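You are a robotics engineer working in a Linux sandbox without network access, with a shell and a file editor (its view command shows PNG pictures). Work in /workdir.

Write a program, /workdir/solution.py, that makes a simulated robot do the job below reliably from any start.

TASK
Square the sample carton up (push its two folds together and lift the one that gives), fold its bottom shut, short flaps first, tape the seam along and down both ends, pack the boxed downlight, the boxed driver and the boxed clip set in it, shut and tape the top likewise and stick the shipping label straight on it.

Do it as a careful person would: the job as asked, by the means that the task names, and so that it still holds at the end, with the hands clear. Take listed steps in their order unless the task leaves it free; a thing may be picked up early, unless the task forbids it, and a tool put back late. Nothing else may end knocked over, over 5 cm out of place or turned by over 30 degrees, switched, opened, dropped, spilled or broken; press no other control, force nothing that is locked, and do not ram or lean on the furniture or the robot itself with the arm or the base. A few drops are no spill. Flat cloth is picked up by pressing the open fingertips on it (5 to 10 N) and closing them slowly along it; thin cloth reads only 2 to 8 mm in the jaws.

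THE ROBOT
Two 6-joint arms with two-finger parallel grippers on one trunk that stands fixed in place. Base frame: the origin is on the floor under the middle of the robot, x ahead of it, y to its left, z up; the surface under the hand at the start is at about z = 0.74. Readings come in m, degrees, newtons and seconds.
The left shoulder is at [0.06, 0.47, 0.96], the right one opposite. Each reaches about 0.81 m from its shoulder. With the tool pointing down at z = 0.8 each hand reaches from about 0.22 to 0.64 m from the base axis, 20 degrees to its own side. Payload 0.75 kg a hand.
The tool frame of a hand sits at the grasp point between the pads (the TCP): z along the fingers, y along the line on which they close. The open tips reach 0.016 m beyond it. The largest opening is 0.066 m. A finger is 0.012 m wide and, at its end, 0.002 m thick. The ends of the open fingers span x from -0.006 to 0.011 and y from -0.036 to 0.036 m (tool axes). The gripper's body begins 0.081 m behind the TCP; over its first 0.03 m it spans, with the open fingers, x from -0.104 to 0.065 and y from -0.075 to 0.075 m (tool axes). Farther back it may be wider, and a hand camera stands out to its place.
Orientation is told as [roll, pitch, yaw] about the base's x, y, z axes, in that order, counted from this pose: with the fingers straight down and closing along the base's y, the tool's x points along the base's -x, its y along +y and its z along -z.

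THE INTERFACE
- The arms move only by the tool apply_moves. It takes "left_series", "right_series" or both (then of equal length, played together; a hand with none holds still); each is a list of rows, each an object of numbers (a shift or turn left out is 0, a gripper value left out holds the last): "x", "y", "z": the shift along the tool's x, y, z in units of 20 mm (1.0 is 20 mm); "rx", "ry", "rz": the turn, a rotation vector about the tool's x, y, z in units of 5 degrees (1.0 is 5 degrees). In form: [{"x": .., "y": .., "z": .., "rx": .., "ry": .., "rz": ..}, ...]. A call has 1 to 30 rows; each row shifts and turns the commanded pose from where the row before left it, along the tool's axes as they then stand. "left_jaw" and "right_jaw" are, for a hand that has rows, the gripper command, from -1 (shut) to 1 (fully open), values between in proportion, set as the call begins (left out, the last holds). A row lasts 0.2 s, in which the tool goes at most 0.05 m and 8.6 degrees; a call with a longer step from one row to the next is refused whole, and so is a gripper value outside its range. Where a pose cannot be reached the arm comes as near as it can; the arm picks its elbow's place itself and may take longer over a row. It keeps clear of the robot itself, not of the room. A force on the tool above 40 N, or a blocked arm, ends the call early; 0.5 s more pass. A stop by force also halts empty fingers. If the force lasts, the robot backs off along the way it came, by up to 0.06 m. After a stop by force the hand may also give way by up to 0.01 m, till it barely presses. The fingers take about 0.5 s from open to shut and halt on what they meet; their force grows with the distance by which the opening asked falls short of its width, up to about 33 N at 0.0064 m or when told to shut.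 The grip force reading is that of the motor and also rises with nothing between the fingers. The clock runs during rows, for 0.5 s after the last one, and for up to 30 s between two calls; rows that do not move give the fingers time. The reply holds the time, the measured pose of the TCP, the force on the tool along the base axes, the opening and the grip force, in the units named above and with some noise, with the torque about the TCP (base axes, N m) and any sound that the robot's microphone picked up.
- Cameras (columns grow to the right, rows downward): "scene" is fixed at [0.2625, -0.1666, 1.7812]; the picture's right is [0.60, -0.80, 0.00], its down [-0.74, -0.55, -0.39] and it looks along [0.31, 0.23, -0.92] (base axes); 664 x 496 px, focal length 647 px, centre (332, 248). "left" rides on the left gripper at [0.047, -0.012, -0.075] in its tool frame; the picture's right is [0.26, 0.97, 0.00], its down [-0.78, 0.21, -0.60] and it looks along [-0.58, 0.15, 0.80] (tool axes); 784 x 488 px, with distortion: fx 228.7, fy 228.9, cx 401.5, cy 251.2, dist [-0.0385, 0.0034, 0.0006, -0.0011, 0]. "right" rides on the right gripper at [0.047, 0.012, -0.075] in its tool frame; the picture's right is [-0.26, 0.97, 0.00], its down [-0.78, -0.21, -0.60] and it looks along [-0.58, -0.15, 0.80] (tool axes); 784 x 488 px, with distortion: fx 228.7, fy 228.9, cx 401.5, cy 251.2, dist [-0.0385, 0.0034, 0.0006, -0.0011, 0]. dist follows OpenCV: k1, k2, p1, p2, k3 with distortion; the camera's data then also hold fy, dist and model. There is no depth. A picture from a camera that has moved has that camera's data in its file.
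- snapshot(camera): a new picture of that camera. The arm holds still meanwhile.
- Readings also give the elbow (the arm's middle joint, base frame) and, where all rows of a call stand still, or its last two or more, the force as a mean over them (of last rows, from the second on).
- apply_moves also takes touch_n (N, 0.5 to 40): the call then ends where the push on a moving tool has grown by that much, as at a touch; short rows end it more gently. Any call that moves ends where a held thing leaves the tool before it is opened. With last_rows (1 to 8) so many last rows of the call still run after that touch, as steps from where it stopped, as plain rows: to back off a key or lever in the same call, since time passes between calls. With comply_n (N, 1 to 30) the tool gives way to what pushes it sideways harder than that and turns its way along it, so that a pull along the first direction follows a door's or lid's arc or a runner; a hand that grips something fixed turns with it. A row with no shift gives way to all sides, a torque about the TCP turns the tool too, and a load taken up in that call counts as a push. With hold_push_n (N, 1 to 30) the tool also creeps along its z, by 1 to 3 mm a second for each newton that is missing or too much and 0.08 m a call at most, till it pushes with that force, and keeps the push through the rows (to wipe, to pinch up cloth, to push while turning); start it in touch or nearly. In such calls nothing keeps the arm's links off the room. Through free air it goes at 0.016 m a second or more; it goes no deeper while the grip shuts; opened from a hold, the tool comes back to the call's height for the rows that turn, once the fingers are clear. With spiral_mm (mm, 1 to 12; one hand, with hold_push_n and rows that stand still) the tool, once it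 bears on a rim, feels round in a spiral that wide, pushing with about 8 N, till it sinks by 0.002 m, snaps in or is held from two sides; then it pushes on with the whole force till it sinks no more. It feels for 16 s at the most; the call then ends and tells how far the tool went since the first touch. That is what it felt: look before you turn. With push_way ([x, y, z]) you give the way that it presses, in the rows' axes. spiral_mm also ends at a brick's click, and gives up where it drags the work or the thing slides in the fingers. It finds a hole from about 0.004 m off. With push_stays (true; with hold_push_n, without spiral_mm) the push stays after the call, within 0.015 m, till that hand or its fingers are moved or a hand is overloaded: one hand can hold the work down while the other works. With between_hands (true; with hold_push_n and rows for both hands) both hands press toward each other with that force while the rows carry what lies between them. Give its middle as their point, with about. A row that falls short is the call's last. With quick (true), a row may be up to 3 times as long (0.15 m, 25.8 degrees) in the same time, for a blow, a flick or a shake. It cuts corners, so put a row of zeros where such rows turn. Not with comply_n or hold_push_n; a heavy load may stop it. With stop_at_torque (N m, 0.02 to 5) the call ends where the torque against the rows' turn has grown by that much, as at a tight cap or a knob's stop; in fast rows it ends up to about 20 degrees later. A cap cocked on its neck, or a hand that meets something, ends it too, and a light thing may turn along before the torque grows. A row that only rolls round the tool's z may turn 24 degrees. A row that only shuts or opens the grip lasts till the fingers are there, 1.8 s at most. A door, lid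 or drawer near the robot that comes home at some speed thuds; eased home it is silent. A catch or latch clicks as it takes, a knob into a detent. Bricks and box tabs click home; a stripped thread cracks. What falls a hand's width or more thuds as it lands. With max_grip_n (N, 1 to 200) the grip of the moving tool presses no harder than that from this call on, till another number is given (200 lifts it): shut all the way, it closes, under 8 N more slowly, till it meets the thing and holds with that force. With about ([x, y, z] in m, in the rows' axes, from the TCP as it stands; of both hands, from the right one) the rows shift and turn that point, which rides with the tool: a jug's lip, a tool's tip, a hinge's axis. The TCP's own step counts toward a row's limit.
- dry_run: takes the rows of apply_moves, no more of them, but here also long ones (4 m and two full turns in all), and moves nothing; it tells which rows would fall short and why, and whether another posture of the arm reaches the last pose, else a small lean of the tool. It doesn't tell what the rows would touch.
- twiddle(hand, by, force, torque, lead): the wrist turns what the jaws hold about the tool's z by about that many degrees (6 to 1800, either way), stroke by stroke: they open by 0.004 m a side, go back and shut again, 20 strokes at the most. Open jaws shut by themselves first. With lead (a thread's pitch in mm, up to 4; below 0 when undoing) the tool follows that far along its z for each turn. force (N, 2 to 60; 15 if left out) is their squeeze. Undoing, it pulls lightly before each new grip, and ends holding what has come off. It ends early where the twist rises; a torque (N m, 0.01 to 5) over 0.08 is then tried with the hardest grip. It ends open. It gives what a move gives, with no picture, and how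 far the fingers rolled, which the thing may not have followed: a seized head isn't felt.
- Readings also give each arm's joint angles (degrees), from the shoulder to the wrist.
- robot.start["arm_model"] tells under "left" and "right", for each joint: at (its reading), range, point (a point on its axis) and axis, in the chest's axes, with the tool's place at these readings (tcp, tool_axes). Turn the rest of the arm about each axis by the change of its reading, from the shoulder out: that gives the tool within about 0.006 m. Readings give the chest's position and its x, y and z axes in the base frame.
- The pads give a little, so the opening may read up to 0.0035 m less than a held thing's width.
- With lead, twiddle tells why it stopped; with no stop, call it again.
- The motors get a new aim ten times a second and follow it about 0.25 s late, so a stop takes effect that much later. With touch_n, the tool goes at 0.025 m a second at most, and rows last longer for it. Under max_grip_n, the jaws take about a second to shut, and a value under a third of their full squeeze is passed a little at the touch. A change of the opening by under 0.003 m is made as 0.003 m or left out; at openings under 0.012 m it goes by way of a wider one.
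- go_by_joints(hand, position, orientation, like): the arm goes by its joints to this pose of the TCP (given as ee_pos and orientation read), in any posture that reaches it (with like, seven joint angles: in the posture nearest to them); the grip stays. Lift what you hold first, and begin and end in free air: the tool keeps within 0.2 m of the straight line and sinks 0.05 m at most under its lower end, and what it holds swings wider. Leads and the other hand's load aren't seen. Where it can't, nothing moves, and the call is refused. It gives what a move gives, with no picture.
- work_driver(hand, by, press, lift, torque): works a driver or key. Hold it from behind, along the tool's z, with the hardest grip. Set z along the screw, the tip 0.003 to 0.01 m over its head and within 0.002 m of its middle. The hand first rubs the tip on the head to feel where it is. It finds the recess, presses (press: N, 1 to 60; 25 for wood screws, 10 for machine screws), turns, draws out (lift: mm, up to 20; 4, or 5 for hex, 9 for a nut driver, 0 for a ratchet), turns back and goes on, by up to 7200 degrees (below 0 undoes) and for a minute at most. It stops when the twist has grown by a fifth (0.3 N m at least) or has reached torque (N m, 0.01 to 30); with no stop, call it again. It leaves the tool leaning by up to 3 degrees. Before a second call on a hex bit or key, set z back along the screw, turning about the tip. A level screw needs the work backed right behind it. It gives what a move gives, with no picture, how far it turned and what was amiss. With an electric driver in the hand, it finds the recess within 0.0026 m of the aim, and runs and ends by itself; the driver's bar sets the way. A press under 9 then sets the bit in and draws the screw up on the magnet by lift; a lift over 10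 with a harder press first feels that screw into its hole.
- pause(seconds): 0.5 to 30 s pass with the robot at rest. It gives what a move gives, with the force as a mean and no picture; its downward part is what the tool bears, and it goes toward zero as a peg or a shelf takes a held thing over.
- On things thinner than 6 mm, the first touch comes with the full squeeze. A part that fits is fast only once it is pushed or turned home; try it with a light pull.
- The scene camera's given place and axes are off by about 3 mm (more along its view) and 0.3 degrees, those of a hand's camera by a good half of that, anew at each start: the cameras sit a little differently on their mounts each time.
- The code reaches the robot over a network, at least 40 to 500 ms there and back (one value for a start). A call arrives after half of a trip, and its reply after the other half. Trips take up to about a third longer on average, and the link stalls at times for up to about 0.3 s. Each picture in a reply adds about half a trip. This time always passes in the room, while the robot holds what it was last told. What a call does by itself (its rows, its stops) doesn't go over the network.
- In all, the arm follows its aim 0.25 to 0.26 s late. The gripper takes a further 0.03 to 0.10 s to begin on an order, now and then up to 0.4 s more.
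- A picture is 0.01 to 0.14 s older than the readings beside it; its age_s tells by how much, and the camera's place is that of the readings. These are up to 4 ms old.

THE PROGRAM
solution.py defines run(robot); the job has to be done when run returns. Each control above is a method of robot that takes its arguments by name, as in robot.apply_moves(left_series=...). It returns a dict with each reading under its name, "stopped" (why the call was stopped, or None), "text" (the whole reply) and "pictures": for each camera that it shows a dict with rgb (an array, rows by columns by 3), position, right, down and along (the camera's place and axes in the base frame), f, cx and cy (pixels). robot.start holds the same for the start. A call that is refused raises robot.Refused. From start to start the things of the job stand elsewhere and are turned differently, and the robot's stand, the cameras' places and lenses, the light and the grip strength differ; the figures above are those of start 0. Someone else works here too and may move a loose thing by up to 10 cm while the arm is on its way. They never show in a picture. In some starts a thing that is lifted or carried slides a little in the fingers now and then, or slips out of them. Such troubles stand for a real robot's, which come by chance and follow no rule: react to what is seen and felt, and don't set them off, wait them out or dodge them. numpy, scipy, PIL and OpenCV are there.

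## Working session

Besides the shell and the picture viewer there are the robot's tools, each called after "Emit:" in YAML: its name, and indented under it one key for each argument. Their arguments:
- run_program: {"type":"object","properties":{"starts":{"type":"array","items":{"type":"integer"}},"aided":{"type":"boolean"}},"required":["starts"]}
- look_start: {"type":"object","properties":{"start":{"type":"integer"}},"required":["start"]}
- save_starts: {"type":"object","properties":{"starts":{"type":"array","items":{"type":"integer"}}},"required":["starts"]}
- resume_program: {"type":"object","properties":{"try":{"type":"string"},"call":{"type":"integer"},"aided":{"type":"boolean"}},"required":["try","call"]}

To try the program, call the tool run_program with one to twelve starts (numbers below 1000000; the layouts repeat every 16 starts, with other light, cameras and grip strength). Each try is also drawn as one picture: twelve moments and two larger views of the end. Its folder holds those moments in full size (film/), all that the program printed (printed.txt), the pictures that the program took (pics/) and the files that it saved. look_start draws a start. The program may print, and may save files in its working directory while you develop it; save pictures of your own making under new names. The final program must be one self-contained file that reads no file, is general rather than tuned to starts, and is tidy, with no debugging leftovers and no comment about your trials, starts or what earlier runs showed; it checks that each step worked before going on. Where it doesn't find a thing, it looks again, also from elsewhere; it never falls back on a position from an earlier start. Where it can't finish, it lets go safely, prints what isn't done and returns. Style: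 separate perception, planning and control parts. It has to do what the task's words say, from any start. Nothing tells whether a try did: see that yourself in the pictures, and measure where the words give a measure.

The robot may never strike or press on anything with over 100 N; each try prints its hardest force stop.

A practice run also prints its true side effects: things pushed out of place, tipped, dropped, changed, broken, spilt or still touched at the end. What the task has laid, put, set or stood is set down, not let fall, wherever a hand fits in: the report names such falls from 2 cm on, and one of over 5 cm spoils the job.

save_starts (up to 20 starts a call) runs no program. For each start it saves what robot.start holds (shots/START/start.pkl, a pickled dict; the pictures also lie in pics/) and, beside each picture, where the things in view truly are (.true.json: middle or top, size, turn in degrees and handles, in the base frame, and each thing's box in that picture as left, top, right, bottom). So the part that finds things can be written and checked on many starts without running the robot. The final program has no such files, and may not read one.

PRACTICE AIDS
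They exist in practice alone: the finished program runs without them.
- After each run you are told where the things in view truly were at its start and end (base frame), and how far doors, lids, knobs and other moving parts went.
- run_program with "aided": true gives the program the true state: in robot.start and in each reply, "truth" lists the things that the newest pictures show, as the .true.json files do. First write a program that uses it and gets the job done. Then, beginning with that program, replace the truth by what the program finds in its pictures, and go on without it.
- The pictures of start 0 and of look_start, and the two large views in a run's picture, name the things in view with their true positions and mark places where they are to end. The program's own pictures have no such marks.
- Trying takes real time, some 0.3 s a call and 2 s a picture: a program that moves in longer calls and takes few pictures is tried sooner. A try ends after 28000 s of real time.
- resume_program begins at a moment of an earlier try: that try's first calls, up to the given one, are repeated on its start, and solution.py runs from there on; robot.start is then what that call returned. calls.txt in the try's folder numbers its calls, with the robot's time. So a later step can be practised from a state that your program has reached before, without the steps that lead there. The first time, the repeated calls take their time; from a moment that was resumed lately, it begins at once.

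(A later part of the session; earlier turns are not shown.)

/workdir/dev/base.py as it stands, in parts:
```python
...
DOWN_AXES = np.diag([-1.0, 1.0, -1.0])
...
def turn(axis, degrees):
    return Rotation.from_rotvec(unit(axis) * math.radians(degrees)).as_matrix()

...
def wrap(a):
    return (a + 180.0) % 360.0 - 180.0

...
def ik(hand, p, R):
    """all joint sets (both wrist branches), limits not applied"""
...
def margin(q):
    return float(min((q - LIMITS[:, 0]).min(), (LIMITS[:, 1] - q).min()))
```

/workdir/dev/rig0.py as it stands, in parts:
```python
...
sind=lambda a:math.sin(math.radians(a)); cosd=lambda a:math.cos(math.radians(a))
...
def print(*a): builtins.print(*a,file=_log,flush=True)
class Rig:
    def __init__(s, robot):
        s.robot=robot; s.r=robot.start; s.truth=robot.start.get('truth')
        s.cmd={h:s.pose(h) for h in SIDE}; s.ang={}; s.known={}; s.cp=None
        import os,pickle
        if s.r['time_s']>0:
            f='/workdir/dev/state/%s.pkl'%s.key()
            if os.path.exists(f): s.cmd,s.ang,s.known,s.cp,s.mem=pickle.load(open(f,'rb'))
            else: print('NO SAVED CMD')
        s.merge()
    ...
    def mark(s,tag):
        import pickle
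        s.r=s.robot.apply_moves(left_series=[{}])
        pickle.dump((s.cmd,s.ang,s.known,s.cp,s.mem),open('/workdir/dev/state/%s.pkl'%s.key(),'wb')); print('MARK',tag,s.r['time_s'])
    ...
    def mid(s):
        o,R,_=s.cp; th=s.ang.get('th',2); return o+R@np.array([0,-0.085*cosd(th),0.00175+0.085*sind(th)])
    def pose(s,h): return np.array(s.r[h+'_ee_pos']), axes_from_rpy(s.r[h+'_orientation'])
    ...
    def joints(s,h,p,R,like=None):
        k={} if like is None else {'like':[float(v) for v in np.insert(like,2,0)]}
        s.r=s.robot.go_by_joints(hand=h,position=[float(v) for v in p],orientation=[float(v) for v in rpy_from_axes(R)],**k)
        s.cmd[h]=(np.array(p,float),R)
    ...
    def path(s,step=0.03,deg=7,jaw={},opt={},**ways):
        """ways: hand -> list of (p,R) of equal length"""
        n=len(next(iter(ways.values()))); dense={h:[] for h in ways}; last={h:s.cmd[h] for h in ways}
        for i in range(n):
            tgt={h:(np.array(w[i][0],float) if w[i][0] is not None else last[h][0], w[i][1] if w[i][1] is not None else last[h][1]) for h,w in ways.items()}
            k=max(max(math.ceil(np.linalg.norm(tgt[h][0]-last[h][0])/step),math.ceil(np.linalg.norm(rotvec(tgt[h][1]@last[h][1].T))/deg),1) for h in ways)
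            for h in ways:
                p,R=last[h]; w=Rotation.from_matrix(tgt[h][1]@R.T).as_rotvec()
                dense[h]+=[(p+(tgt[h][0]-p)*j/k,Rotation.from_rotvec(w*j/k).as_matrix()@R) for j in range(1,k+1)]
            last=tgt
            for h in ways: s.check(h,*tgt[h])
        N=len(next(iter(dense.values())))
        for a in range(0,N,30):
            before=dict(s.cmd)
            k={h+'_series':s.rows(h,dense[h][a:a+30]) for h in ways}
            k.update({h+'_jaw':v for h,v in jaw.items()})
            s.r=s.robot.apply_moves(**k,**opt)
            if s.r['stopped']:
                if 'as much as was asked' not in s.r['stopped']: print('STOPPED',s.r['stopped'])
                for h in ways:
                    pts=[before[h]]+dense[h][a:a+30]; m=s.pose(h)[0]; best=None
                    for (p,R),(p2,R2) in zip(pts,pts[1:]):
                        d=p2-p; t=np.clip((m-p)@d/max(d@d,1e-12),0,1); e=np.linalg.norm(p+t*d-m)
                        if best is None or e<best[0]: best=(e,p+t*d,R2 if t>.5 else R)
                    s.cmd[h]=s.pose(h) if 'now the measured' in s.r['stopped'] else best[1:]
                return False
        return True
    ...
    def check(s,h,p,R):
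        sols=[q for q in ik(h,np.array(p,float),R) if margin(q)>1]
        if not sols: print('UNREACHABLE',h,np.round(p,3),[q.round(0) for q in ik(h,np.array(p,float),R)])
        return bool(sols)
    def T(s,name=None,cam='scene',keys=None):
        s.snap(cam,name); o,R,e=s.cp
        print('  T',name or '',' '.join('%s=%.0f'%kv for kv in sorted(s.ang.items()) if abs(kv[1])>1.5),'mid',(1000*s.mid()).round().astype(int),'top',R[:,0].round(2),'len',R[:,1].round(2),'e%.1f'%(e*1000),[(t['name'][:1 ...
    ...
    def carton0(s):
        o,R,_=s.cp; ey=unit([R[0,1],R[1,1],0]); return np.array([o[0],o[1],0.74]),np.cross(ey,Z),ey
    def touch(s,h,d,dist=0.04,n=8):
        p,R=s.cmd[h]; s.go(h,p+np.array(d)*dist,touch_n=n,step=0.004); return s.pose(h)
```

```bash
cd /workdir; cat dev/base.py; echo ------; cat dev/cmodel.py; echo -----; cat dev/cam.py; echo ----; cat dev/mont.py; cat dev/out.sh; ls runs; ls start0 start0/pics
```

```text
import math
import numpy as np
from scipy.spatial.transform import Rotation

SIDE = {"left": 1.0, "right": -1.0}
DOWN_AXES = np.diag([-1.0, 1.0, -1.0])
X, Y, Z = np.eye(3)

def unit(v):
    v = np.asarray(v, float)
    return v / np.linalg.norm(v)

def turn(axis, degrees):
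    return Rotation.from_rotvec(unit(axis) * math.radians(degrees)).as_matrix()

def rotvec(matrix):
    return Rotation.from_matrix(matrix).as_rotvec(degrees=True)

def axes_from_rpy(rpy):
    return Rotation.from_euler("xyz", rpy, degrees=True).as_matrix() @ DOWN_AXES

def rpy_from_axes(axes):
    import warnings
    with warnings.catch_warnings():
        warnings.simplefilter("ignore")
        return Rotation.from_matrix(axes @ DOWN_AXES).as_euler("xyz", degrees=True)

def tool_axes(z, x=None, y=None):
    z = unit(z)
    if x is not None:
        y = unit(np.cross(z, x))
        return np.column_stack([np.cross(y, z), y, z])
    x = unit(np.cross(y, z))
    return np.column_stack([x, np.cross(z, x), z])

def wrap(a):
    return (a + 180.0) % 360.0 - 180.0

LIMITS = np.array([[-175, 175], [-104, 70], [2, 178], [-175, 175], [-105, 126], [-175, 175]], float)
UPPER = math.hypot(0.0595, 0.3); BEND = math.degrees(math.atan2(0.0595, 0.3)); FORE = 0.3; HAND = 0.2

def shoulder(hand):
    return np.array([0.06, 0.47 * SIDE[hand], 0.96])

def fk(hand, q):
    s = SIDE[hand]
    a = turn(Z, -s * q[0]) @ turn(Y, q[1])
    elbow = shoulder(hand) + a @ np.array([0.0595, 0, 0.3])
    b = a @ turn(Y, q[2])
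    wrist = elbow + b @ Z * FORE
    c = b @ turn(Z, -s * q[3]) @ turn(Y, q[4]) @ turn(Z, -s * q[5])
    return wrist + c @ Z * HAND, c, elbow, wrist

def ik(hand, p, R):
    """all joint sets (both wrist branches), limits not applied"""
    s = SIDE[hand]
    w = p - R[:, 2] * HAND - shoulder(hand)
    d = np.linalg.norm(w)
    if d > UPPER + FORE - 1e-4 or d < 0.05:
        return []
    yaw = math.degrees(math.atan2(w[1], w[0]))
    lean = math.degrees(math.atan2(math.hypot(w[0], w[1]), w[2]))
    a = math.degrees(math.acos((UPPER**2 + d*d - FORE**2) / (2 * UPPER * d)))
    e = 180 - math.degrees(math.acos((UPPER**2 + FORE**2 - d*d) / (2 * UPPER * FORE)))
    q1, q2 = lean - a - BEND, e + BEND
    m = (turn(Z, yaw) @ turn(Y, q1 + q2)).T @ R
    b = math.degrees(math.acos(max(-1, min(1, m[2, 2]))))
    u = math.degrees(math.atan2(m[1, 2], m[0, 2])); v = math.degrees(math.atan2(m[2, 1], -m[2, 0]))
    return [np.array([-s*yaw, q1, q2, wrap(-s*u), b, wrap(-s*v)]),
            np.array([-s*yaw, q1, q2, wrap(-s*u+180), -b, wrap(-s*v+180)])]

def margin(q):
    return float(min((q - LIMITS[:, 0]).min(), (LIMITS[:, 1] - q).min()))
------
from base import *
L,W,T=0.24,0.17,0.0035
FL=0.086
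HH={'front':0.0505,'back':0.0505,'left':0.047,'right':0.047}
def walls(th):
    """wall -> (centre, along, inward normal, length); frame: origin front wall centre, x to top, y left, z inward"""
    d=np.array([0,-math.cos(math.radians(th)),math.sin(math.radians(th))]); n=np.cross(X,d)
    A=np.array([0,L/2,T/2]); B=np.array([0,-L/2,T/2])
    return {'front':(np.zeros(3),Y,Z,L),'back':((A+B)/2+W*d+Z*T/2,Y,-Z,L),
            'left':(A+W/2*d-n*T/2,d,n,W),'right':(B+W/2*d+n*T/2,d,-n,W)}
def centres(th,ang):
    out={}
    for w,(c,a,n,l) in walls(th).items():
        out['sample carton'+('' if w=='front' else ' %s wall'%w)]=c
        for e,s in (('top',1),('bottom',-1)):
            f=math.radians(ang.get(w[0]+e[0],0))
            out['sample carton %s %s flap'%(w,e)]=c+X*s*HH[w]+FL/2*(X*s*math.cos(f)+n*math.sin(f))
    return out
def cpose(truth,ang):
    """updates ang; returns (origin, axes, rms)"""
    for t in truth:
        n=t['name'].split()
        if 'carton' in n and 'now' in t:
            if n[-1]=='wall': ang['th']=180-t['now'] if n[2]=='back' else t['now']
            else: ang[n[2][0]+n[3][0]]=t['now']
    m=centres(ang.get('th',2),ang); P=[];Q=[];U=[];V=[]
    for t in truth:
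        if t['name'] in m:
            P.append(m[t['name']]); Q.append(t['centre'])
    if len(P)<3: return None
    P=np.array(P);Q=np.array(Q)
    R=Rotation.align_vectors(Q-Q.mean(0),P-P.mean(0))[0].as_matrix(); o=Q.mean(0)-R@P.mean(0)
    return o,R,np.sqrt(((P@R.T+o-Q)**2).sum(1).mean())
-----
import numpy as np, cv2
def project(pic,P):
    P=np.atleast_2d(np.asarray(P,float))-np.array(pic['position'])
    x,y,z=P@np.array(pic['right']),P@np.array(pic['down']),P@np.array(pic['along'])
    x=x/z;y=y/z
    if 'dist' in pic:
        k1,k2,p1,p2,k3=pic['dist']; r=x*x+y*y; s=1+k1*r+k2*r*r+k3*r**3
        x,y=x*s+2*p1*x*y+p2*(r+2*x*x),y*s+p1*(r+2*y*y)+2*p2*x*y
    return np.stack([pic['f']*x+pic['cx'],pic.get('fy',pic['f'])*y+pic['cy']],1)
def rays(pic,uv):
    uv=np.atleast_2d(np.asarray(uv,float))
    K=np.array([[pic['f'],0,pic['cx']],[0,pic.get('fy',pic['f']),pic['cy']],[0,0,1]])
    n=cv2.undistortPointsIter(uv.reshape(-1,1,2),K,np.array(pic.get('dist',[0]*5),float),None,None,(cv2.TERM_CRITERIA_COUNT,20,0)).reshape(-1,2) if hasattr(cv2,'undistortPointsIter') else cv2.undistortPoints(uv.reshape(-1,1,2),K,np.array(pic.get('dist',[0]*5),float)).reshape(-1,2)
    return n[:,:1]*np.array(pic['right'])+n[:,1:]*np.array(pic['down'])+np.array(pic['along'])
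def on_plane(pic,uv,z):
    d=rays(pic,uv); c=np.array(pic['position']); return c+d*((z-c[2])/d[:,2:])
def ortho(pic,origin,ex,ey,xr,yr,res=0.001):
    xs=np.arange(xr[0],xr[1],res); ys=np.arange(yr[1],yr[0],-res); gx,gy=np.meshgrid(xs,ys)
    uv=project(pic,np.array(origin)+gx.reshape(-1,1)*ex+gy.reshape(-1,1)*ey).astype('float32').reshape(*gx.shape,2)
    return cv2.remap(np.asarray(pic['rgb']),uv[...,0],uv[...,1],cv2.INTER_CUBIC)
def grid(im,xr,yr,res,step=0.02):
    im=np.ascontiguousarray(im)
    for x in np.arange(np.ceil(xr[0]/step)*step,xr[1],step):
        u=int(round((x-xr[0])/res)); im[::3,min(u,im.shape[1]-1)]=(0,255,255); cv2.putText(im,'%d'%round(x*1000),(u+1,10),0,0.35,(255,0,0))
    for y in np.arange(np.ceil(yr[0]/step)*step,yr[1],step):
        v=int(round((yr[1]-y)/res)); im[min(v,im.shape[0]-1),::3]=(0,255,255); cv2.putText(im,'%d'%round(y*1000),(1,v-1),0,0.35,(255,0,0))
    return im
----
import sys,glob,os
from PIL import Image,ImageDraw
# usage: mont.py run cols scale [crop=x0,y0,x1,y1] names...
run=sorted(glob.glob('/workdir/runs/%s*'%('' if sys.argv[1]=='last' else sys.argv[1])))[-1]
cols=int(sys.argv[2]); sc=float(sys.argv[3]); crop=None; ims=[]
for a in sys.argv[4:]:
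    if a.startswith('crop='): crop=None if a=='crop=' else tuple(map(int,a[5:].split(','))); continue
    for f in sorted(glob.glob(f'{run}/{a}.png'),key=os.path.getmtime):
        if f.endswith('film.png') and a!='film': continue
        im=Image.open(f).convert('RGB')
        if crop: im=im.crop(crop)
        im=im.resize((int(im.width*sc),int(im.height*sc)),Image.BICUBIC); ImageDraw.Draw(im).text((3,3),os.path.basename(f)[:-4],fill=(255,255,0)); ims.append(im)
w=max(i.width for i in ims); h=max(i.height for i in ims)
o=Image.new('RGB',(w*min(cols,len(ims)),h*((len(ims)+cols-1)//cols)))
for i,im in enumerate(ims): o.paste(im,((i%cols)*w,(i//cols)*h))
o.save('/workdir/pics/m.png'); print(run,o.size)
#!/bin/bash
d=$(ls -d /workdir/runs/${1:-}* | tail -1); echo $d
python3 - $d ${2:-170} <<'P'
import sys,re
d=sys.argv[1]; calls=[l.split() for l in open(d+'/calls.txt')]
for l in open(d+'/log.txt'):
    l=l.rstrip().replace('np.float64','')
    if l.startswith('MARK'):
        t=l.split()[-1]; l+=' call '+','.join(c[0] for c in calls if c[1]==t and c[3]=='apply_moves')
    l=re.sub(r'\[ +','[',re.sub(r' +',' ',l)); print(l[:int(sys.argv[2])])
P
002_start0
003_start0
004_start9
005_start9
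006_start9
007_start11
008_start11
009_start11
010_start11
011_start11
012_start11
013_start11
014_start11
015_start11
016_start11
017_start11
018_start11
019_start11
020_start11
021_start11
022_start11
023_start11
024_start11
025_start11
start0:
pics

start0/pics:
000_left.json
000_left.png
000_right.json
000_right.png
000_scene.json
000_scene.png
```

View /workdir/start0/pics/000_scene.png

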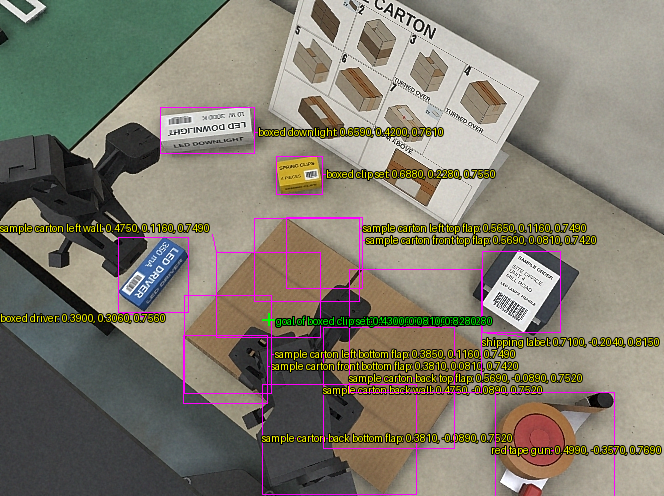

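```bash
cd /workdir; python3 -c "
import json
d=json.load(open('shots/11/pics/000_scene.true.json'))
for t in d['things']: print(t)
"; dev/out.sh 025
```

```text
{'name': 'sample carton', 'centre': [0.378, 0.009, 0.742], 'size': [0.24, 0.101, 0.004], 'yaw': -102.0, 'tilt': 0, 'foot_top_z': [0.74, 0.743]}
{'name': 'boxed downlight', 'centre': [0.495, 0.324, 0.761], 'size': [0.165, 0.055, 0.042], 'yaw': -60.0, 'tilt': 0, 'foot_top_z': [0.74, 0.782], 'box': [133, 281, 202, 378]}
{'name': 'sample carton inside', 'top': [0.334, 0.018, 0.828], 'size': [0.228, 0.158], 'yaw': -102.0}
{'name': 'boxed driver', 'centre': [0.305, 0.422, 0.756], 'size': [0.12, 0.046, 0.032], 'yaw': 6.0, 'tilt': 0, 'foot_top_z': [0.74, 0.772], 'box': [143, 419, 174, 469]}
{'name': 'boxed clip set', 'centre': [0.321, 0.292, 0.755], 'size': [0.075, 0.05, 0.03], 'yaw': -37.0, 'tilt': 0, 'foot_top_z': [0.74, 0.77], 'box': [226, 385, 263, 432]}
{'name': 'shipping label', 'centre': [0.66, -0.255, 0.815], 'size': [0.076, 0.114, 0.0], 'yaw': -91.0, 'tilt': 0, 'foot_top_z': [0.814, 0.816], 'box': [380, 46, 449, 113]}
{'name': 'sample carton back wall', 'centre': [0.343, -0.158, 0.752], 'moves': 'turns', 'axis': [-0.98, 0.21, 0.0], 'pivot': [0.318, -0.275, 0.75], 'now': 178.0, 'shut_open': [90.0, 0.0], 'box': [388, 213, 538, 309]}
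{'name': 'sample carton back bottom flap', 'centre': [0.251, -0.138, 0.752], 'handles': [[0.209, -0.169, 0.752]], 'moves': 'turns', 'axis': [-0.21, -0.98, 0.0], 'pivot': [0.293, -0.147, 0.752], 'now': 0.0, 'shut_open': [90.0, 0.0], 'box': [412, 264, 557, 355]}
{'name': 'sample carton left wall', 'centre': [0.385, 0.043, 0.749], 'moves': 'turns', 'axis': [-0.98, 0.21, 0.0], 'pivot': [0.367, -0.04, 0.75], 'now': 2.0, 'shut_open': [90.0, 0.0], 'box': [297, 257, 409, 340]}
{'name': 'sample carton back top flap', 'centre': [0.434, -0.177, 0.752], 'handles': [[0.468, -0.184, 0.752]], 'moves': 'turns', 'axis': [0.21, 0.98, 0.0], 'pivot': [0.392, -0.168, 0.752], 'now': 0.0, 'shut_open': [90.0, 0.0], 'box': [373, 190, 511, 254]}
{'name': 'sample carton front bottom flap', 'centre': [0.286, 0.028, 0.742], 'handles': [[0.26, 0.073, 0.742]], 'moves': 'turns', 'axis': [0.21, 0.98, 0.0], 'pivot': [0.328, 0.019, 0.742], 'now': 0.0, 'shut_open': [90.0, 0.0], 'box': [324, 309, 464, 390]}
{'name': 'sample carton left bottom flap', 'centre': [0.297, 0.062, 0.749], 'handles': [[0.257, 0.042, 0.75]], 'moves': 'turns', 'axis': [-0.21, -0.98, 0.03], 'pivot': [0.339, 0.053, 0.749], 'now': 0.0, 'shut_open': [90.0, 0.0], 'box': [317, 307, 426, 387]}
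{'name': 'sample carton front top flap', 'centre': [0.469, -0.011, 0.742], 'handles': [[0.503, -0.018, 0.742]], 'moves': 'turns', 'axis': [-0.21, -0.98, 0.0], 'pivot': [0.427, -0.002, 0.742], 'now': 0.0, 'shut_open': [90.0, 0.0], 'box': [284, 213, 390, 283]}
{'name': 'sample carton left top flap', 'centre': [0.473, 0.024, 0.749], 'handles': [[0.507, 0.017, 0.749]], 'moves': 'turns', 'axis': [0.21, 0.98, -0.03], 'pivot': [0.431, 0.033, 0.749], 'now': 0.0, 'shut_open': [90.0, 0.0], 'box': [284, 214, 388, 288]}
{'name': 'leaflet', 'centre': [0.727, 0.136, 0.873], 'size': [0.42, 0.193, 0.265], 'yaw': -86.0, 'tilt': 0, 'foot_top_z': [0.74, 1.005], 'box': [35, 0, 335, 273]}
{'name': 'red tape gun', 'centre': [0.428, -0.428, 0.769], 'size': [0.307, 0.125, 0.058], 'yaw': -16.0, 'tilt': 0, 'foot_top_z': [0.74, 0.798], 'handles': [[0.334, -0.419, 0.769]], 'box': [515, 60, 605, 221]}
/workdir/runs/025_start11
 T b th=10 mid [365 -74 759] top [0.97 -0.23 -0. ] len [0.23 0.97 0. ] e0.5
 [7. 123. 4.] [5. -259. 35.] [2.3, 15.3, 12.1] [-9.9, -25.6, 4.6] base [6. 0. 0.]
 T d th=81 mid [385 2 828] top [0.97 -0.23 -0. ] len [0.23 0.97 0.01] e0.5
 [11. 132. 2.] [10. -115. 173.] [-0.4, 9.6, 3.1] [-3.1, -7.7, 12.3] base [9. 9. 0.]
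 T g th=14 mid [362 -77 763] top [0.98 -0.22 -0. ] len [0.22 0.98 -0. ] e0.4
 [4. 118. 3.] [-2. -254. 84.] [-0.2, 0.8, 1.8] [1.0, -0.2, -4.2] base [4. -5. 0.]
MARK sprung 33.0 call 13
 T pre th=7 mid [362 -79 754] top [0.98 -0.22 -0. ] len [0.22 0.98 -0. ] e0.5
 [-2. 122. 3.] [2. -218. 54.] [-1.0, 1.0, 2.2] [0.2, 0.0, 2.0] base [-0. -0. 0.]
 T a45 th=7 mid [362 -80 753] top [0.97 -0.22 -0. ] len [0.22 0.97 -0. ] e0.5
 [-2. 122. 3.] [-2. -167. 128.] [0.5, 1.5, 2.0] [-0.1, -0.8, -3.6] base [0. -0. 0.]
 T a90 th=7 mid [362 -80 753] top [0.98 -0.22 -0. ] len [0.22 0.98 -0. ] e0.5
 [-2. 122. 2.] [0. -54. 177.] [0.0, 1.5, 3.3] [-2.8, -3.9, -0.1] base [0. -1. 0.]
 T shift th=8 mid [338 -178 756] top [0.97 -0.25 -0. ] len [0.25 0.97 0.02] e0.4
 [0. 21. 10.] [-0. -154. 175.] [-3.6, 4.2, 1.9] [4.3, 2.3, -0.8] base [1. -101. 0.]
 T press th=8 mid [338 -178 756] top [0.97 -0.25 -0. ] len [0.25 0.97 0.02] e0.4
 [1. 20. 10.] [-0. -154. 173.] [-4.9, 3.4, 2.0] [2.0, 2.2, 1.1] base [1. -102. 0.]
MARK vhold 48.9 call 24
 T free th=8 mid [338 -178 755] top [0.97 -0.25 -0. ] len [0.25 0.97 -0. ] e0.4
 [-1. 141. 219.] [-0. -155. 172.] [1.0, -0.1, -2.3] [-0.1, 1.6, 0.4] base [1. -102. 0.]
```

```bash
cd /workdir; cat > solution.py <<'E'
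import sys; sys.path.insert(0,'/workdir/dev')
from rig0 import *
def run(robot):
    g=Rig(robot); D=DOWN_AXES
    tip=np.array([0,0,0.015]); face=np.array([0,0.0064,0.003])
    o,ex,ey=g.carton0(); F=np.column_stack([ex,ey,Z])
    def P(y,z,t,x=0,tip=tip,Q=D): R=F@turn(X,t)@Q; return (o+ex*x+ey*y+Z*z-R@tip,R)
    tz=lambda h,tip=tip:((g.pose(h)[0]+g.pose(h)[1]@tip-o)@F)
    def rep(n): g.T(n); print('     ',(1000*tz('left')).round(),(1000*tz('right',face)).round(),g.r['left_wrist_force'],g.r['right_wrist_force'],'base',(1000*(g.carton0()[0]-o)@F).round())
    tl,tr=-29,8
    g.path(jaw={'left':-1,'right':-1},left=[P(0.132,0.15,tl),P(0.132,0.025,tl)],right=[P(-0.31,0.15,tr),P(-0.312,0.025,tr)])
    g.touch('left',-Z); zl=tz('left')[2]
    g.touch('right',-Z); zr=tz('right')[2]
    g.path(step=0.004,left=[P(0.132,zl+0.006,tl),P(0.116,zl+0.003,tl),P(0.114,zl-0.002,tl)],right=[P(-0.312,zr+0.008,tr)]*3)
    g.path(step=0.004,left=[P(0.112,zl-0.002,tl,-0.005)]*2,right=[P(-0.305,zr+0.005,tr),P(-0.284,zr+0.005,tr)])
    g.path(step=0.004,left=[P(0.108,zl-0.002,tl,-0.008),P(0.098,zl-0.002,tl,-0.012)],right=[P(-0.28,0.04,tr),P(-0.264,0.04,tr)]); rep('b')
    def C(a,h,d,t): return P(-0.12-0.17*cosd(a)-0.0035*sind(a)-0.002-h*math.tan(math.radians(20-t))+d, 0.0035+0.17*sind(a)+0.0035-h,t)
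    g.path(step=0.006,left=[P(0.105,zl-0.002,tl,-0.008),P(0.112,zl-0.002,tl,-0.005)],right=[C(20,0.002,0.028,8),C(30,0.003,0.02,6)])
    g.path(step=0.006,left=[P(0.116,zl-0.002,-34,-0.003),P(0.118,zl-0.002,-38),P(0.118,zl-0.002,-42),P(0.118,zl-0.002,-45),P(0.118,zl-0.002,-45)],right=[C(40,0.006,0.016,4),C(50,0.009,0.014,2),C(60,0.011,0.012,0),C(70,0.013,0.012,0),C(80,0.014,0.012,0)]); rep('d')
    g.mark('held')
    o,ex,ey=g.carton0(); F=np.column_stack([ex,ey,Z])
    def K(a,t,dz=0,s=0): return P(s-0.12-0.17*cosd(a)-0.0035*sind(a),0.0035+0.17*sind(a)+0.002+dz,t,tip=face)
    print('cmd face',(g.cmd['right'][0]+g.cmd['right'][1]@face-o)@F)
    s=-0.09
    g.path(step=0.008,left=[P(0.122,0.008,-45),P(0.118+s,0.008,-45)],right=[K(86,0,0.001),K(90,0,0.001,s)]); rep('shift')
    g.path(step=0.004,deg=4,right=[K(92,-25,-0.001,s)]); rep('roll')
    g.path(step=0.002,right=[K(92,-25,-0.005,s)]); rep('press')
    g.path(step=0.02,left=[P(0.2+s,0.03,-45),P(0.30+s,0.28,-30)]); rep('free'); g.mark('one')
    if g.ang['th']<70: return
    o,ex,ey=g.carton0(); F=np.column_stack([ex,ey,Z])
    for a,t,dz in ((105,-25,-0.004),(120,-25,-0.003),(135,-20,-0.002),(150,-10,0.0),(165,0,0.003)):
        g.path(step=0.006,right=[K(a-7,t,dz),K(a,t,dz)]); rep('a%d'%a)
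    g.r=robot.pause(seconds=30); rep('hold'); g.mark('over')
    for a,t,dz in ((150,-10,0.0),(135,-20,0),(120,-20,0),(105,-20,0),(90,-20,0)):
        g.path(step=0.008,right=[K(a+7,t,dz),K(a,t,dz)]); rep('b%d'%a)
    g.path(step=0.01,right=[K(80,-10,0.01),K(60,0,0.08)]); rep('rel'); g.mark('square')
E
```

```text
(no output)
```

Emit:
run_program:
  starts: [11]
  aided: true

```text
start 11: the program ran to its end; ended at 101 s after 46 calls; force stops 3, the hardest at 47 N; side effects: none; picture: runs/026_start11/film.png
truly, at the start (base frame, m): sample carton middle [0.378, 0.009, 0.742], turned -102.0 degrees; boxed downlight middle [0.495, 0.324, 0.761], turned -60.0 degrees; sample carton inside top [0.334, 0.018, 0.828], turned -102.0 degrees; boxed driver middle [0.305, 0.422, 0.756], turned 6.0 degrees; boxed clip set middle [0.321, 0.292, 0.755], turned -37.0 degrees; shipping label middle [0.66, -0.255, 0.815], turned -91.0 degrees; sample carton back wall middle [0.343, -0.158, 0.752], turned to 178.0 degrees (shut 90.0, open 0.0); sample carton back bottom flap middle [0.251, -0.138, 0.752], turned to 0.0 degrees (shut 90.0, open 0.0); sample carton left wall middle [0.385, 0.043, 0.749], turned to 2.0 degrees (shut 90.0, open 0.0); sample carton back top flap middle [0.434, -0.177, 0.752], turned to 0.0 degrees (shut 90.0, open 0.0); sample carton front bottom flap middle [0.286, 0.028, 0.742], turned to 0.0 degrees (shut 90.0, open 0.0); sample carton left bottom flap middle [0.297, 0.062, 0.749], turned to 0.0 degrees (shut 90.0, open 0.0); sample carton front top flap middle [0.469, -0.011, 0.742], turned to 0.0 degrees (shut 90.0, open 0.0); sample carton left top flap middle [0.473, 0.024, 0.749], turned to 0.0 degrees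 (shut 90.0, open 0.0); leaflet middle [0.727, 0.136, 0.873], turned -86.0 degrees; red tape gun middle [0.428, -0.428, 0.769], turned -16.0 degrees
truly, at the end (base frame, m): sample carton middle [0.361, -0.091, 0.742], turned -109.0 degrees; boxed downlight middle [0.495, 0.324, 0.761], turned -60.0 degrees; boxed driver middle [0.305, 0.422, 0.756], turned 6.0 degrees; boxed clip set middle [0.321, 0.292, 0.755], turned -37.0 degrees; shipping label middle [0.66, -0.255, 0.815], turned -91.0 degrees; sample carton right wall middle [0.322, -0.205, 0.829], turned to 91.2 degrees (shut 90.0, open 0.0); sample carton right top flap middle [0.407, -0.234, 0.829], turned to 0.0 degrees (shut 90.0, open 0.0); sample carton back wall middle [0.362, -0.088, 0.915], turned to 88.8 degrees (shut 90.0, open 0.0); sample carton right bottom flap middle [0.237, -0.175, 0.829], turned to 0.0 degrees (shut 90.0, open 0.0); sample carton back top flap middle [0.451, -0.118, 0.915], turned to 0.0 degrees (shut 90.0, open 0.0); sample carton back bottom flap middle [0.273, -0.057, 0.915], turned to 0.0 degrees (shut 90.0, open 0.0); sample carton left wall middle [0.401, 0.026, 0.829], turned to 91.2 degrees (shut 90.0, open 0.0); sample carton left bottom flap middle [0.316, 0.055, 0.829], turned to -0.0 degrees (shut 90.0, open 0.0); red tape gun middle [0.428, -0.428, 0.769], turned -16.0 degrees; sample carton front top flap middle [0.45, -0.122, 0.743], turned to 1.1 degrees (shut 90.0, open 0.0); sample carton left top flap middle [0.486, -0.003, 0.829], turned to -0.0 degrees (shut 90.0, open 0.0)
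truly, parts that move: sample carton back wall turns from 90 (shut) to 0 (open) degrees: 178 at the start, 45 to 178 on the way, 88.8 at the end; sample carton back bottom flap turns from 90 (shut) to 0 (open) degrees: 0 at the start, 0 to 0 on the way, 0 at the end; sample carton left wall turns from 90 (shut) to 0 (open) degrees: 2 at the start, 2 to 135 on the way, 91.2 at the end; sample carton back top flap turns from 90 (shut) to 0 (open) degrees: 0 at the start, 0 to 0 on the way, 0 at the end; sample carton front bottom flap turns from 90 (shut) to 0 (open) degrees: 0 at the start, 0 to 0.2 on the way, 0.2 at the end; sample carton left bottom flap turns from 90 (shut) to 0 (open) degrees: 0 at the start, 0 to 0 on the way, -0 at the end; sample carton front top flap turns from 90 (shut) to 0 (open) degrees: 0 at the start, 0 to 1.1 on the way, 1.1 at the end; sample carton left top flap turns from 90 (shut) to 0 (open) degrees: 0 at the start, 0 to 0 on the way, -0 at the end
```

```bash
cd /workdir; dev/out.sh
```

```text
/workdir/runs/026_start11
 T b th=10 mid [365 -74 760] top [0.97 -0.22 -0. ] len [0.22 0.97 -0. ] e0.5
 [6. 123. 4.] [4. -286. 45.] [1.9, 15.1, 11.5] [-8.4, -24.3, 3.1] base [6. 0. 0.]
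 T d th=81 mid [385 2 828] top [0.97 -0.23 -0. ] len [0.23 0.97 0.01] e0.4
 [11. 132. 2.] [9. -142. 185.] [-0.4, 8.6, 3.1] [-2.5, -6.9, 12.0] base [9. 9. 0.]
MARK held 26.5 call 11
cmd face [-0.00505688 -0.15091513 0.17241732]
 T shift th=89 mid [375 -62 831] top [0.96 -0.27 0. ] len [0.27 0.96 0.02] e0.5
 [9. 48. 5.] [4. -205. 187.] [-2.1, 8.3, 1.2] [2.4, 1.5, 13.2] base [5. -75. 0.]
 T roll th=87 mid [374 -65 831] top [0.96 -0.27 0. ] len [0.27 0.96 0.02] e0.5
 [9. 48. 5.] [4. -206. 186.] [-2.0, 8.7, 1.6] [-3.7, -5.9, 14.3] base [5. -76. 0.]
 T press th=87 mid [374 -65 831] top [0.96 -0.27 -0. ] len [0.27 0.96 0.02] e0.5
 [9. 47. 5.] [4. -206. 186.] [-0.5, 9.0, 1.4] [-3.9, -3.7, 17.0] base [5. -76. 0.]
 T free th=86 mid [372 -64 829] top [0.97 -0.25 -0. ] len [0.25 0.97 0. ] e0.4
 [-2. 208. 270.] [5. -204. 186.] [-0.5, -0.5, -3.2] [-1.4, -3.4, 18.0] base [3. -76. 0.]
MARK one 39.4 call 20
 T a105 th=106 mid [381 -38 826] top [0.97 -0.26 0. ] len [0.26 0.97 -0. ] e0.4
 [-9. 284. 271.] [4. -73. 180.] [1.1, -0.3, -1.5] [-0.2, -2.0, 13.1] base [2. -1. 0.]
 T a120 th=127 mid [386 -29 811] top [0.93 -0.37 -0. ] len [0.37 0.93 -0. ] e0.6
 [-9. 285. 272.] [5. -35. 154.] [0.2, -0.2, -0.8] [-3.9, -7.3, 2.5] base [-1. -19. 0.]
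 T a135 th=135 mid [393 -7 803] top [0.93 -0.38 0. ] len [0.38 0.93 -0. ] e0.4
 [-8. 285. 272.] [7. -1. 140.] [0.6, -0.5, -2.3] [-7.3, -12.3, 14.3] base [-2. -4. 0.]
STOPPED stopped in row 8 (right hand): the force on the tool passed its limit at 40 N (the readings are from after the stop); the commanded pose is now the measured one
 T a150 th=135 mid [408 27 804] top [0.93 -0.38 -0. ] len [0.38 0.93 -0. ] e0.5
 [-8. 285. 273.] [13. 32. 141.] [1.6, 0.3, 0.0] [-2.3, -3.9, 0.0] base [4. 32. 0.]
STOPPED stopped in row 11 (right hand): the force on the tool passed its limit at 47 N (the readings are from after the stop); the commanded pose is now the measured one
 T a165 th=134 mid [415 41 804] top [0.93 -0.38 0. ] len [0.38 0.93 -0. ] e0.5
 [-8. 285. 273.] [16. 45. 142.] [0.9, -0.3, 0.6] [-3.5, -5.1, -0.8] base [7. 48. 0.]
 T hold th=134 mid [415 41 804] top [0.93 -0.37 0. ] len [0.37 0.93 -0. ] e0.4
 [-8. 284. 273.] [16. 45. 143.] [0.9, -0.8, -0.3] [0.3, 0.0, 1.6] base [8. 48. 0.]
MARK over 84.7 call 33
STOPPED stopped in row 10 (right hand): the force on the tool passed its limit at 40 N (the readings are from after the stop); the commanded pose is now the measured one
 T b150 th=135 mid [415 41 804] top [0.93 -0.37 -0. ] len [0.37 0.93 -0. ] e0.5
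 [-8. 284. 273.] [16. 47. 141.] [0.8, -0.2, -0.2] [1.8, 2.7, 4.6] base [8. 48. 0.]
 T b135 th=135 mid [391 3 803] top [0.92 -0.38 -0. ] len [0.38 0.92 -0. ] e0.5
 [-8. 284. 273.] [2. 7. 141.] [1.0, 0.2, -0.1] [6.4, 10.9, 11.1] base [-7. 4. 0.]
 T b120 th=129 mid [378 -28 809] top [0.93 -0.38 0. ] len [0.38 0.93 0. ] e0.5
 [-8. 284. 273.] [-3. -32. 151.] [1.2, 0.2, 0.7] [4.7, 8.1, 1.3] base [-10. -23. 0.]
 T b105 th=116 mid [372 -52 820] top [0.93 -0.37 -0. ] len [0.37 0.93 0. ] e0.5
 [-8. 284. 273.] [-4. -73. 171.] [-1.0, 0.3, -0.7] [2.0, 6.2, 2.2] base [-8. -31. 0.]
 T b90 th=103 mid [365 -71 827] top [0.93 -0.36 -0. ] len [0.36 0.93 0. ] e0.5
 [-8. 284. 273.] [-7. -113. 184.] [-0.1, -0.4, 0.2] [0.8, 6.0, 9.2] base [-8. -32. 0.]
 T rel th=91 mid [362 -89 829] top [0.95 -0.33 0. ] len [0.33 0.95 -0. ] e0.5
 [-8. 284. 273.] [1. -205. 233.] [-0.2, -0.8, -0.9] [3.6, 3.0, 1.1] base [-4. -34. 0.]
MARK square 100.6 call 46
```

```bash
cd /workdir
mkdir -p dev/exp; cp solution.py dev/exp/026.py
python3 - <<'E'
import re
s=open('/workdir/dev/rig0.py').read()
s=s.replace("""        N=len(next(iter(dense.values())))
""","""        N=len(next(iter(dense.values())))
        for h in ways: s.follow(h,dense[h])
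""").replace("            for h in ways: s.check(h,*tgt[h])\n","")
s+='''
    def follow(s,h,poses):
        q=s.q(h)
        for i,(p,R) in enumerate(poses):
            sols=ik(h,p,R)
            if not sols: raise SystemExit(print('OUT OF REACH',h,i,len(poses),p.round(3)))
            q2=min(sols,key=lambda v:np.abs(wrap(v-q)).sum()); q2=q+wrap(q2-q)
            if margin(q2)<1: raise SystemExit(print('LIMIT',h,i,len(poses),p.round(3),q2.round(0)))
            if np.abs(q2-q).max()>35: print('FAST JOINT',h,i,q.round(0),q2.round(0))
            q=q2
        return q
'''
open('/workdir/dev/rig0.py','w').write(s)
E
cat > solution.py <<'E'
import sys; sys.path.insert(0,'/workdir/dev')
from rig0 import *
def run(robot):
    g=Rig(robot); D=DOWN_AXES; tip=np.array([0,0,0.015])
    g.T('a'); m=g.mid(); o,ex,ey=g.carton0(); F=np.column_stack([ex,ey,Z])
    tz=lambda h:((g.pose(h)[0]+g.pose(h)[1]@tip-m)@F)
    def rep(n): g.T(n); print('     ',(1000*tz('left')).round(),(1000*tz('right')).round(),g.r['left_wrist_force'],g.r['right_wrist_force'],g.q('left').round(),g.q('right').round())
    def Lp(c,F,y,a=0,t=25,z=0): R=F@turn(Y,a)@turn(X,t-90)@turn(Z,-90)@D; return (c+F@[0,y,z]-R@tip,R)
    def Rp(c,F,y,a=0,t=40,z=0): R=F@turn(Y,a)@turn(X,90-t)@turn(Z,90)@D; return (c+F@[0,-y,z]-R@tip,R)
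    g.path(jaw={'left':0.55,'right':-1},left=[Lp(m,F,0.19,z=0.15),Lp(m,F,0.15,z=0.005)],right=[Rp(m,F,0.19,z=0.15),Rp(m,F,0.15,z=0.005)]); rep('pre')
    g.path(step=0.005,left=[Lp(m,F,0.112,z=0.005)],right=[Rp(m,F,0.112,z=0.005)]); rep('sq')
    g.path(step=0.01,left=[Lp(m,F,0.112,z=0.10)],right=[Rp(m,F,0.112,z=0.10)]); rep('up')
    m2=np.array([0.42,0.0,0.74+0.137]); F2=np.eye(3)
    g.path(step=0.01,left=[Lp(m2,F2,0.112,z=0.05)],right=[Rp(m2,F2,0.112,z=0.05)])
    m=m2;F=F2; rep('mv')
    A=range(10,91,10)
    g.path(deg=5,left=[Lp(m,F,0.112,a,25*(1-a/90),0.05) for a in A],right=[Rp(m,F,0.112,a/3,40-a/4,0.05) for a in A]); rep('rot')
    g.path(step=0.004,left=[Lp(m,F,0.112,90,0,0.0)],right=[Rp(m,F,0.112,30,17.5,0.0)]); rep('down')
    g.path(step=0.006,left=[Lp(m,F,0.17,90,0,0.0)],right=[Rp(m,F,0.17,30,17.5,0.0)]); rep('rel')
    g.path(jaw={'left':-1},left=[Lp(m,F,0.2,45,20,0.12),(np.array([0.36,0.25,1.1]),D)],right=[Rp(m,F,0.2,15,30,0.12),(np.array([0.36,-0.25,1.1]),D)]); rep('end'); g.mark('stand')
E
```

```text
(no output)
```

Emit:
resume_program:
  try: "026_start11"
  call: 46
  aided: true

```text
start 11: the program ran to its end; ended at 134 s after 18 calls; force stops 3, the hardest at 47 N; side effects: order right bottom is still touched; picture: runs/027_start11/film.png
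truly, at the start (base frame, m): sample carton middle [0.378, 0.009, 0.742], turned -102.0 degrees; boxed downlight middle [0.495, 0.324, 0.761], turned -60.0 degrees; sample carton inside top [0.334, 0.018, 0.828], turned -102.0 degrees; boxed driver middle [0.305, 0.422, 0.756], turned 6.0 degrees; boxed clip set middle [0.321, 0.292, 0.755], turned -37.0 degrees; shipping label middle [0.66, -0.255, 0.815], turned -91.0 degrees; sample carton back wall middle [0.343, -0.158, 0.752], turned to 178.0 degrees (shut 90.0, open 0.0); sample carton back bottom flap middle [0.251, -0.138, 0.752], turned to 0.0 degrees (shut 90.0, open 0.0); sample carton left wall middle [0.385, 0.043, 0.749], turned to 2.0 degrees (shut 90.0, open 0.0); sample carton back top flap middle [0.434, -0.177, 0.752], turned to 0.0 degrees (shut 90.0, open 0.0); sample carton front bottom flap middle [0.286, 0.028, 0.742], turned to 0.0 degrees (shut 90.0, open 0.0); sample carton left bottom flap middle [0.297, 0.062, 0.749], turned to 0.0 degrees (shut 90.0, open 0.0); sample carton front top flap middle [0.469, -0.011, 0.742], turned to 0.0 degrees (shut 90.0, open 0.0); sample carton left top flap middle [0.473, 0.024, 0.749], turned to 0.0 degrees (shut 90.0, open 0.0); leaflet middle [0.727, 0.136, 0.873], turned -86.0 degrees; red tape gun middle [0.428, -0.428, 0.769], turned -16.0 degrees
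truly, at the end (base frame, m): sample carton middle [0.36, -0.079, 0.742], turned -118.0 degrees; boxed downlight middle [0.495, 0.324, 0.761], turned -60.0 degrees; boxed driver middle [0.305, 0.422, 0.756], turned 6.0 degrees; boxed clip set middle [0.321, 0.292, 0.755], turned -37.0 degrees; shipping label middle [0.66, -0.255, 0.815], turned -91.0 degrees; sample carton back wall middle [0.338, -0.119, 0.909], turned to 105.8 degrees (shut 90.0, open 0.0); sample carton back top flap middle [0.418, -0.162, 0.892], turned to 22.9 degrees (shut 90.0, open 0.0); sample carton right top flap middle [0.369, -0.251, 0.824], turned to -4.0 degrees (shut 90.0, open 0.0); sample carton back bottom flap middle [0.256, -0.075, 0.909], turned to -0.2 degrees (shut 90.0, open 0.0); sample carton right wall middle [0.291, -0.206, 0.825], turned to 74.2 degrees (shut 90.0, open 0.0); sample carton right bottom flap middle [0.213, -0.163, 0.825], turned to 1.5 degrees (shut 90.0, open 0.0); sample carton left bottom flap middle [0.328, 0.051, 0.826], turned to -0.0 degrees (shut 90.0, open 0.0); sample carton left wall middle [0.407, 0.008, 0.826], turned to 74.2 degrees (shut 90.0, open 0.0); sample carton left top flap middle [0.487, -0.034, 0.826], turned to -0.9 degrees (shut 90.0, open 0.0); sample carton front top flap middle [0.443, -0.123, 0.743], turned to 1.3 degrees (shut 90.0, open 0.0); red tape gun middle [0.428, -0.428, 0.769], turned -16.0 degrees
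truly, parts that move: sample carton back wall turns from 90 (shut) to 0 (open) degrees: 178 at the start, 45 to 178 on the way, 105.8 at the end; sample carton back bottom flap turns from 90 (shut) to 0 (open) degrees: 0 at the start, -0.2 to 0 on the way, -0.2 at the end; sample carton left wall turns from 90 (shut) to 0 (open) degrees: 2 at the start, 2 to 135 on the way, 74.2 at the end; sample carton back top flap turns from 90 (shut) to 0 (open) degrees: 0 at the start, 0 to 43.4 on the way, 22.9 at the end; sample carton front bottom flap turns from 90 (shut) to 0 (open) degrees: 0 at the start, 0 to 0.3 on the way, 0.3 at the end; sample carton left bottom flap turns from 90 (shut) to 0 (open) degrees: 0 at the start, 0 to 0 on the way, -0 at the end; sample carton front top flap turns from 90 (shut) to 0 (open) degrees: 0 at the start, 0 to 1.3 on the way, 1.3 at the end; sample carton left top flap turns from 90 (shut) to 0 (open) degrees: 0 at the start, -0.9 to 0 on the way, -0.9 at the end
```

```bash
cd /workdir; dev/out.sh; python3 dev/mont.py last 3 0.6 pre sq up rot down end
```

```text
/workdir/runs/027_start11
 T a th=91 mid [362 -89 829] top [0.95 -0.33 0. ] len [0.33 0.95 -0. ] e0.5
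 T pre th=91 mid [361 -89 829] top [0.95 -0.32 0. ] len [0.32 0.95 -0. ] e0.5
 [-4. 149. -0.] [2. -147. 12.] [-4.2, 2.0, 1.3] [-0.4, -1.0, 1.6] [30. 46. 88. 77. 66. -128.] [23. 7. 149. 111. 38. -152.]
 T sq th=89 mid [364 -90 829] top [0.96 -0.28 0. ] len [0.28 0.96 0. ] e0.6
 [4. 126. -3.] [4. -119. 5.] [-2.8, 10.3, 2.7] [-4.0, -10.3, 0.6] [32. 47. 86. 79. 63. -126.] [28. 10. 145. 116. 34. -150.]
 T up th=89 mid [365 -92 829] top [0.96 -0.27 0. ] len [0.27 0.96 0. ] e0.6
 [3. 125. 77.] [2. -116. 95.] [2.1, 2.2, -2.9] [-1.8, -1.7, -4.2] [32. 38. 85. 74. 65. -114.] [29. -8. 140. 80. 31. -107.]
 T mv th=90 mid [368 -91 829] top [0.96 -0.28 0. ] len [0.28 0.96 0. ] e0.5
 [-4. 108. 38.] [-4. -109. 54.] [4.9, -2.6, -1.5] [-4.6, -2.5, 0.3] [25. 24. 108. 85. 56. -124.] [29. 18. 103. 63. 50. -102.]
 T rot bt=3 th=91 mid [367 -89 829] top [0.96 -0.29 0. ] len [0.29 0.96 0. ] e0.6
 [1. 111. 42.] [7. -110. 68.] [2.8, 0.0, -2.7] [3.1, -0.1, 7.4] [22. 36. 110. 108. 78. -58.] [21. 29. 102. 88. 71. -100.]
 T down bt=43 rb=5 rt=-2 th=91 mid [338 -75 829] top [0.94 -0.34 -0.01] len [0.34 0.94 0. ] e0.5
 [-2. 111. -4.] [11. -109. 19.] [-2.8, 2.3, 1.6] [3.6, 0.4, 5.0] [22. 43. 110. 109. 80. -63.] [21. 36. 102. 91. 71. -106.]
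 T rel bt=43 rb=7 rt=-10 th=75 mid [342 -96 826] top [0.9 -0.43 -0.01] len [0.43 0.9 -0. ] e0.6
 [-2. 165. -10.] [6. -165. 5.] [3.6, -1.4, -4.8] [6.3, 1.5, -0.7] [14. 42. 113. 102. 84. -64.] [14. 36. 106. 86. 76. -109.]
 T end bt=23 rt=-4 th=74 mid [349 -99 825] top [0.88 -0.47 0. ] len [0.47 0.88 0. ] e0.4
 [-61. 250. 203.] [-61. -251. 212.] [-3.5, 2.8, -2.0] [-3.9, -3.2, -2.8] [36. 3. 80. 1. 98. 36.] [36. 3. 78. 1. 99. 35.]
MARK stand 134.0 call 64
/workdir/runs/027_start11 (1194, 594)
```

View /workdir/pics/m.png

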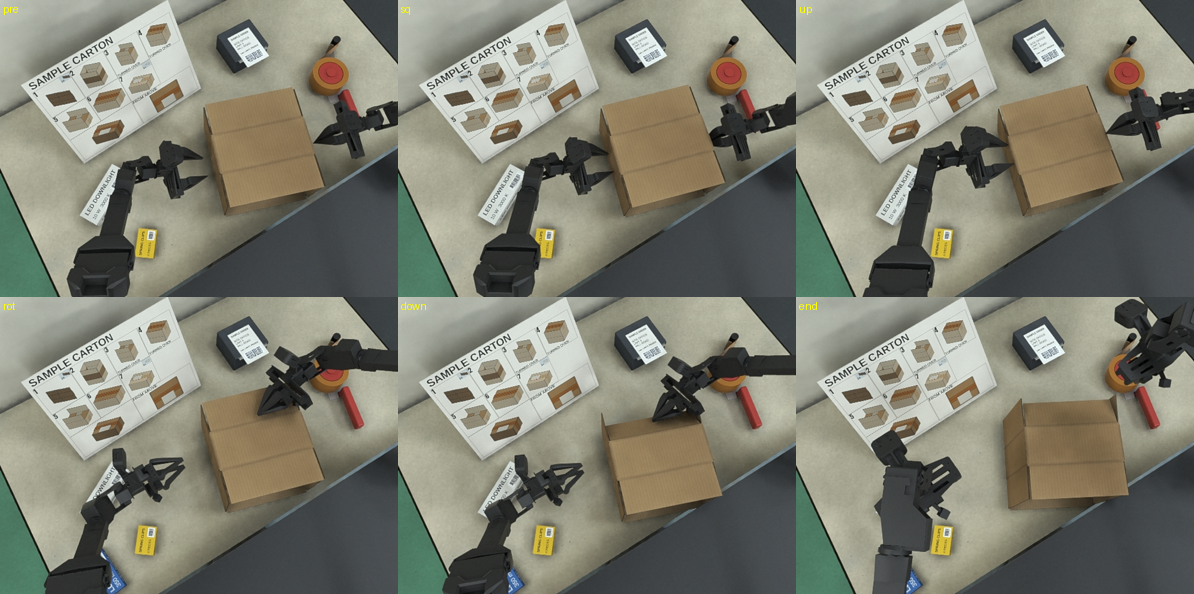

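```bash
cd /workdir
cat > solution.py <<'E'
import sys; sys.path.insert(0,'/workdir/dev')
from rig0 import *
def run(robot):
    g=Rig(robot); D=DOWN_AXES; tip=np.array([0,0,0.015])
    g.T('a'); m=g.mid(); o,ex,ey=g.carton0(); F=np.column_stack([ex,ey,Z])
    tz=lambda h:((g.pose(h)[0]+g.pose(h)[1]@tip-m)@F)
    def rep(n): g.T(n); print('     ',(1000*tz('left')).round(),(1000*tz('right')).round(),g.r['left_wrist_force'],g.r['right_wrist_force'],g.q('left').round(),g.q('right').round())
    def Lp(c,F,y,a=0,t=25,z=0): R=F@turn(Y,a)@turn(X,t-90)@turn(Z,-90)@D; return (c+F@[0,y,z]-R@tip,R)
    def Rp(c,F,y,a=0,t=40,z=0): R=F@turn(Y,a)@turn(X,90-t)@turn(Z,90)@D; return (c+F@[0,-y,z]-R@tip,R)
    g.path(jaw={'left':0.55,'right':-1},left=[Lp(m,F,0.19,z=0.15),Lp(m,F,0.15,z=0.005)],right=[Rp(m,F,0.19,z=0.15),Rp(m,F,0.15,z=-0.005)]); rep('pre')
    g.path(step=0.005,left=[Lp(m,F,0.112,z=0.005)],right=[Rp(m,F,0.112,z=-0.005)]); rep('sq')
    B=dict(hold_push_n=10,between_hands=True)
    g.path(opt=B,left=[Lp(m,F,0.112,z=0.005)]*6,right=[Rp(m,F,0.112,z=-0.005)]*6); rep('sq2'); print(g.r['text'])
    g.path(step=0.008,opt=B,left=[Lp(m,F,0.112,z=0.11)],right=[Rp(m,F,0.112,z=0.09)]); rep('up')
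    m2=np.array([0.42,0.0,0.74+0.137]); F2=np.eye(3)
    g.path(step=0.01,opt=B,left=[Lp(m2,F2,0.112,z=0.06)],right=[Rp(m2,F2,0.112,z=0.04)])
    m=m2;F=F2; rep('mv')
    A=range(10,91,10)
    g.path(deg=5,opt=B,left=[Lp(m,F,0.112,a,25*(1-a/90),0.06) for a in A],right=[Rp(m,F,0.112,a/3,40-a/4,0.04) for a in A]); rep('rot')
    g.path(step=0.004,opt=B,left=[Lp(m,F,0.112,90,0,0.0)],right=[Rp(m,F,0.112,30,17.5,-0.015)]); rep('down')
    g.path(step=0.006,left=[Lp(m,F,0.18,90,0,0.0)],right=[Rp(m,F,0.18,30,17.5,-0.015)]); rep('rel')
    g.path(jaw={'left':-1},left=[Lp(m,F,0.21,45,20,0.12)],right=[Rp(m,F,0.21,15,30,0.12)])
    g.joints('left',np.array([0.36,0.28,1.1]),D); g.joints('right',np.array([0.36,-0.28,1.1]),D); rep('end'); g.mark('stand')
E
```

```text
(no output)
```

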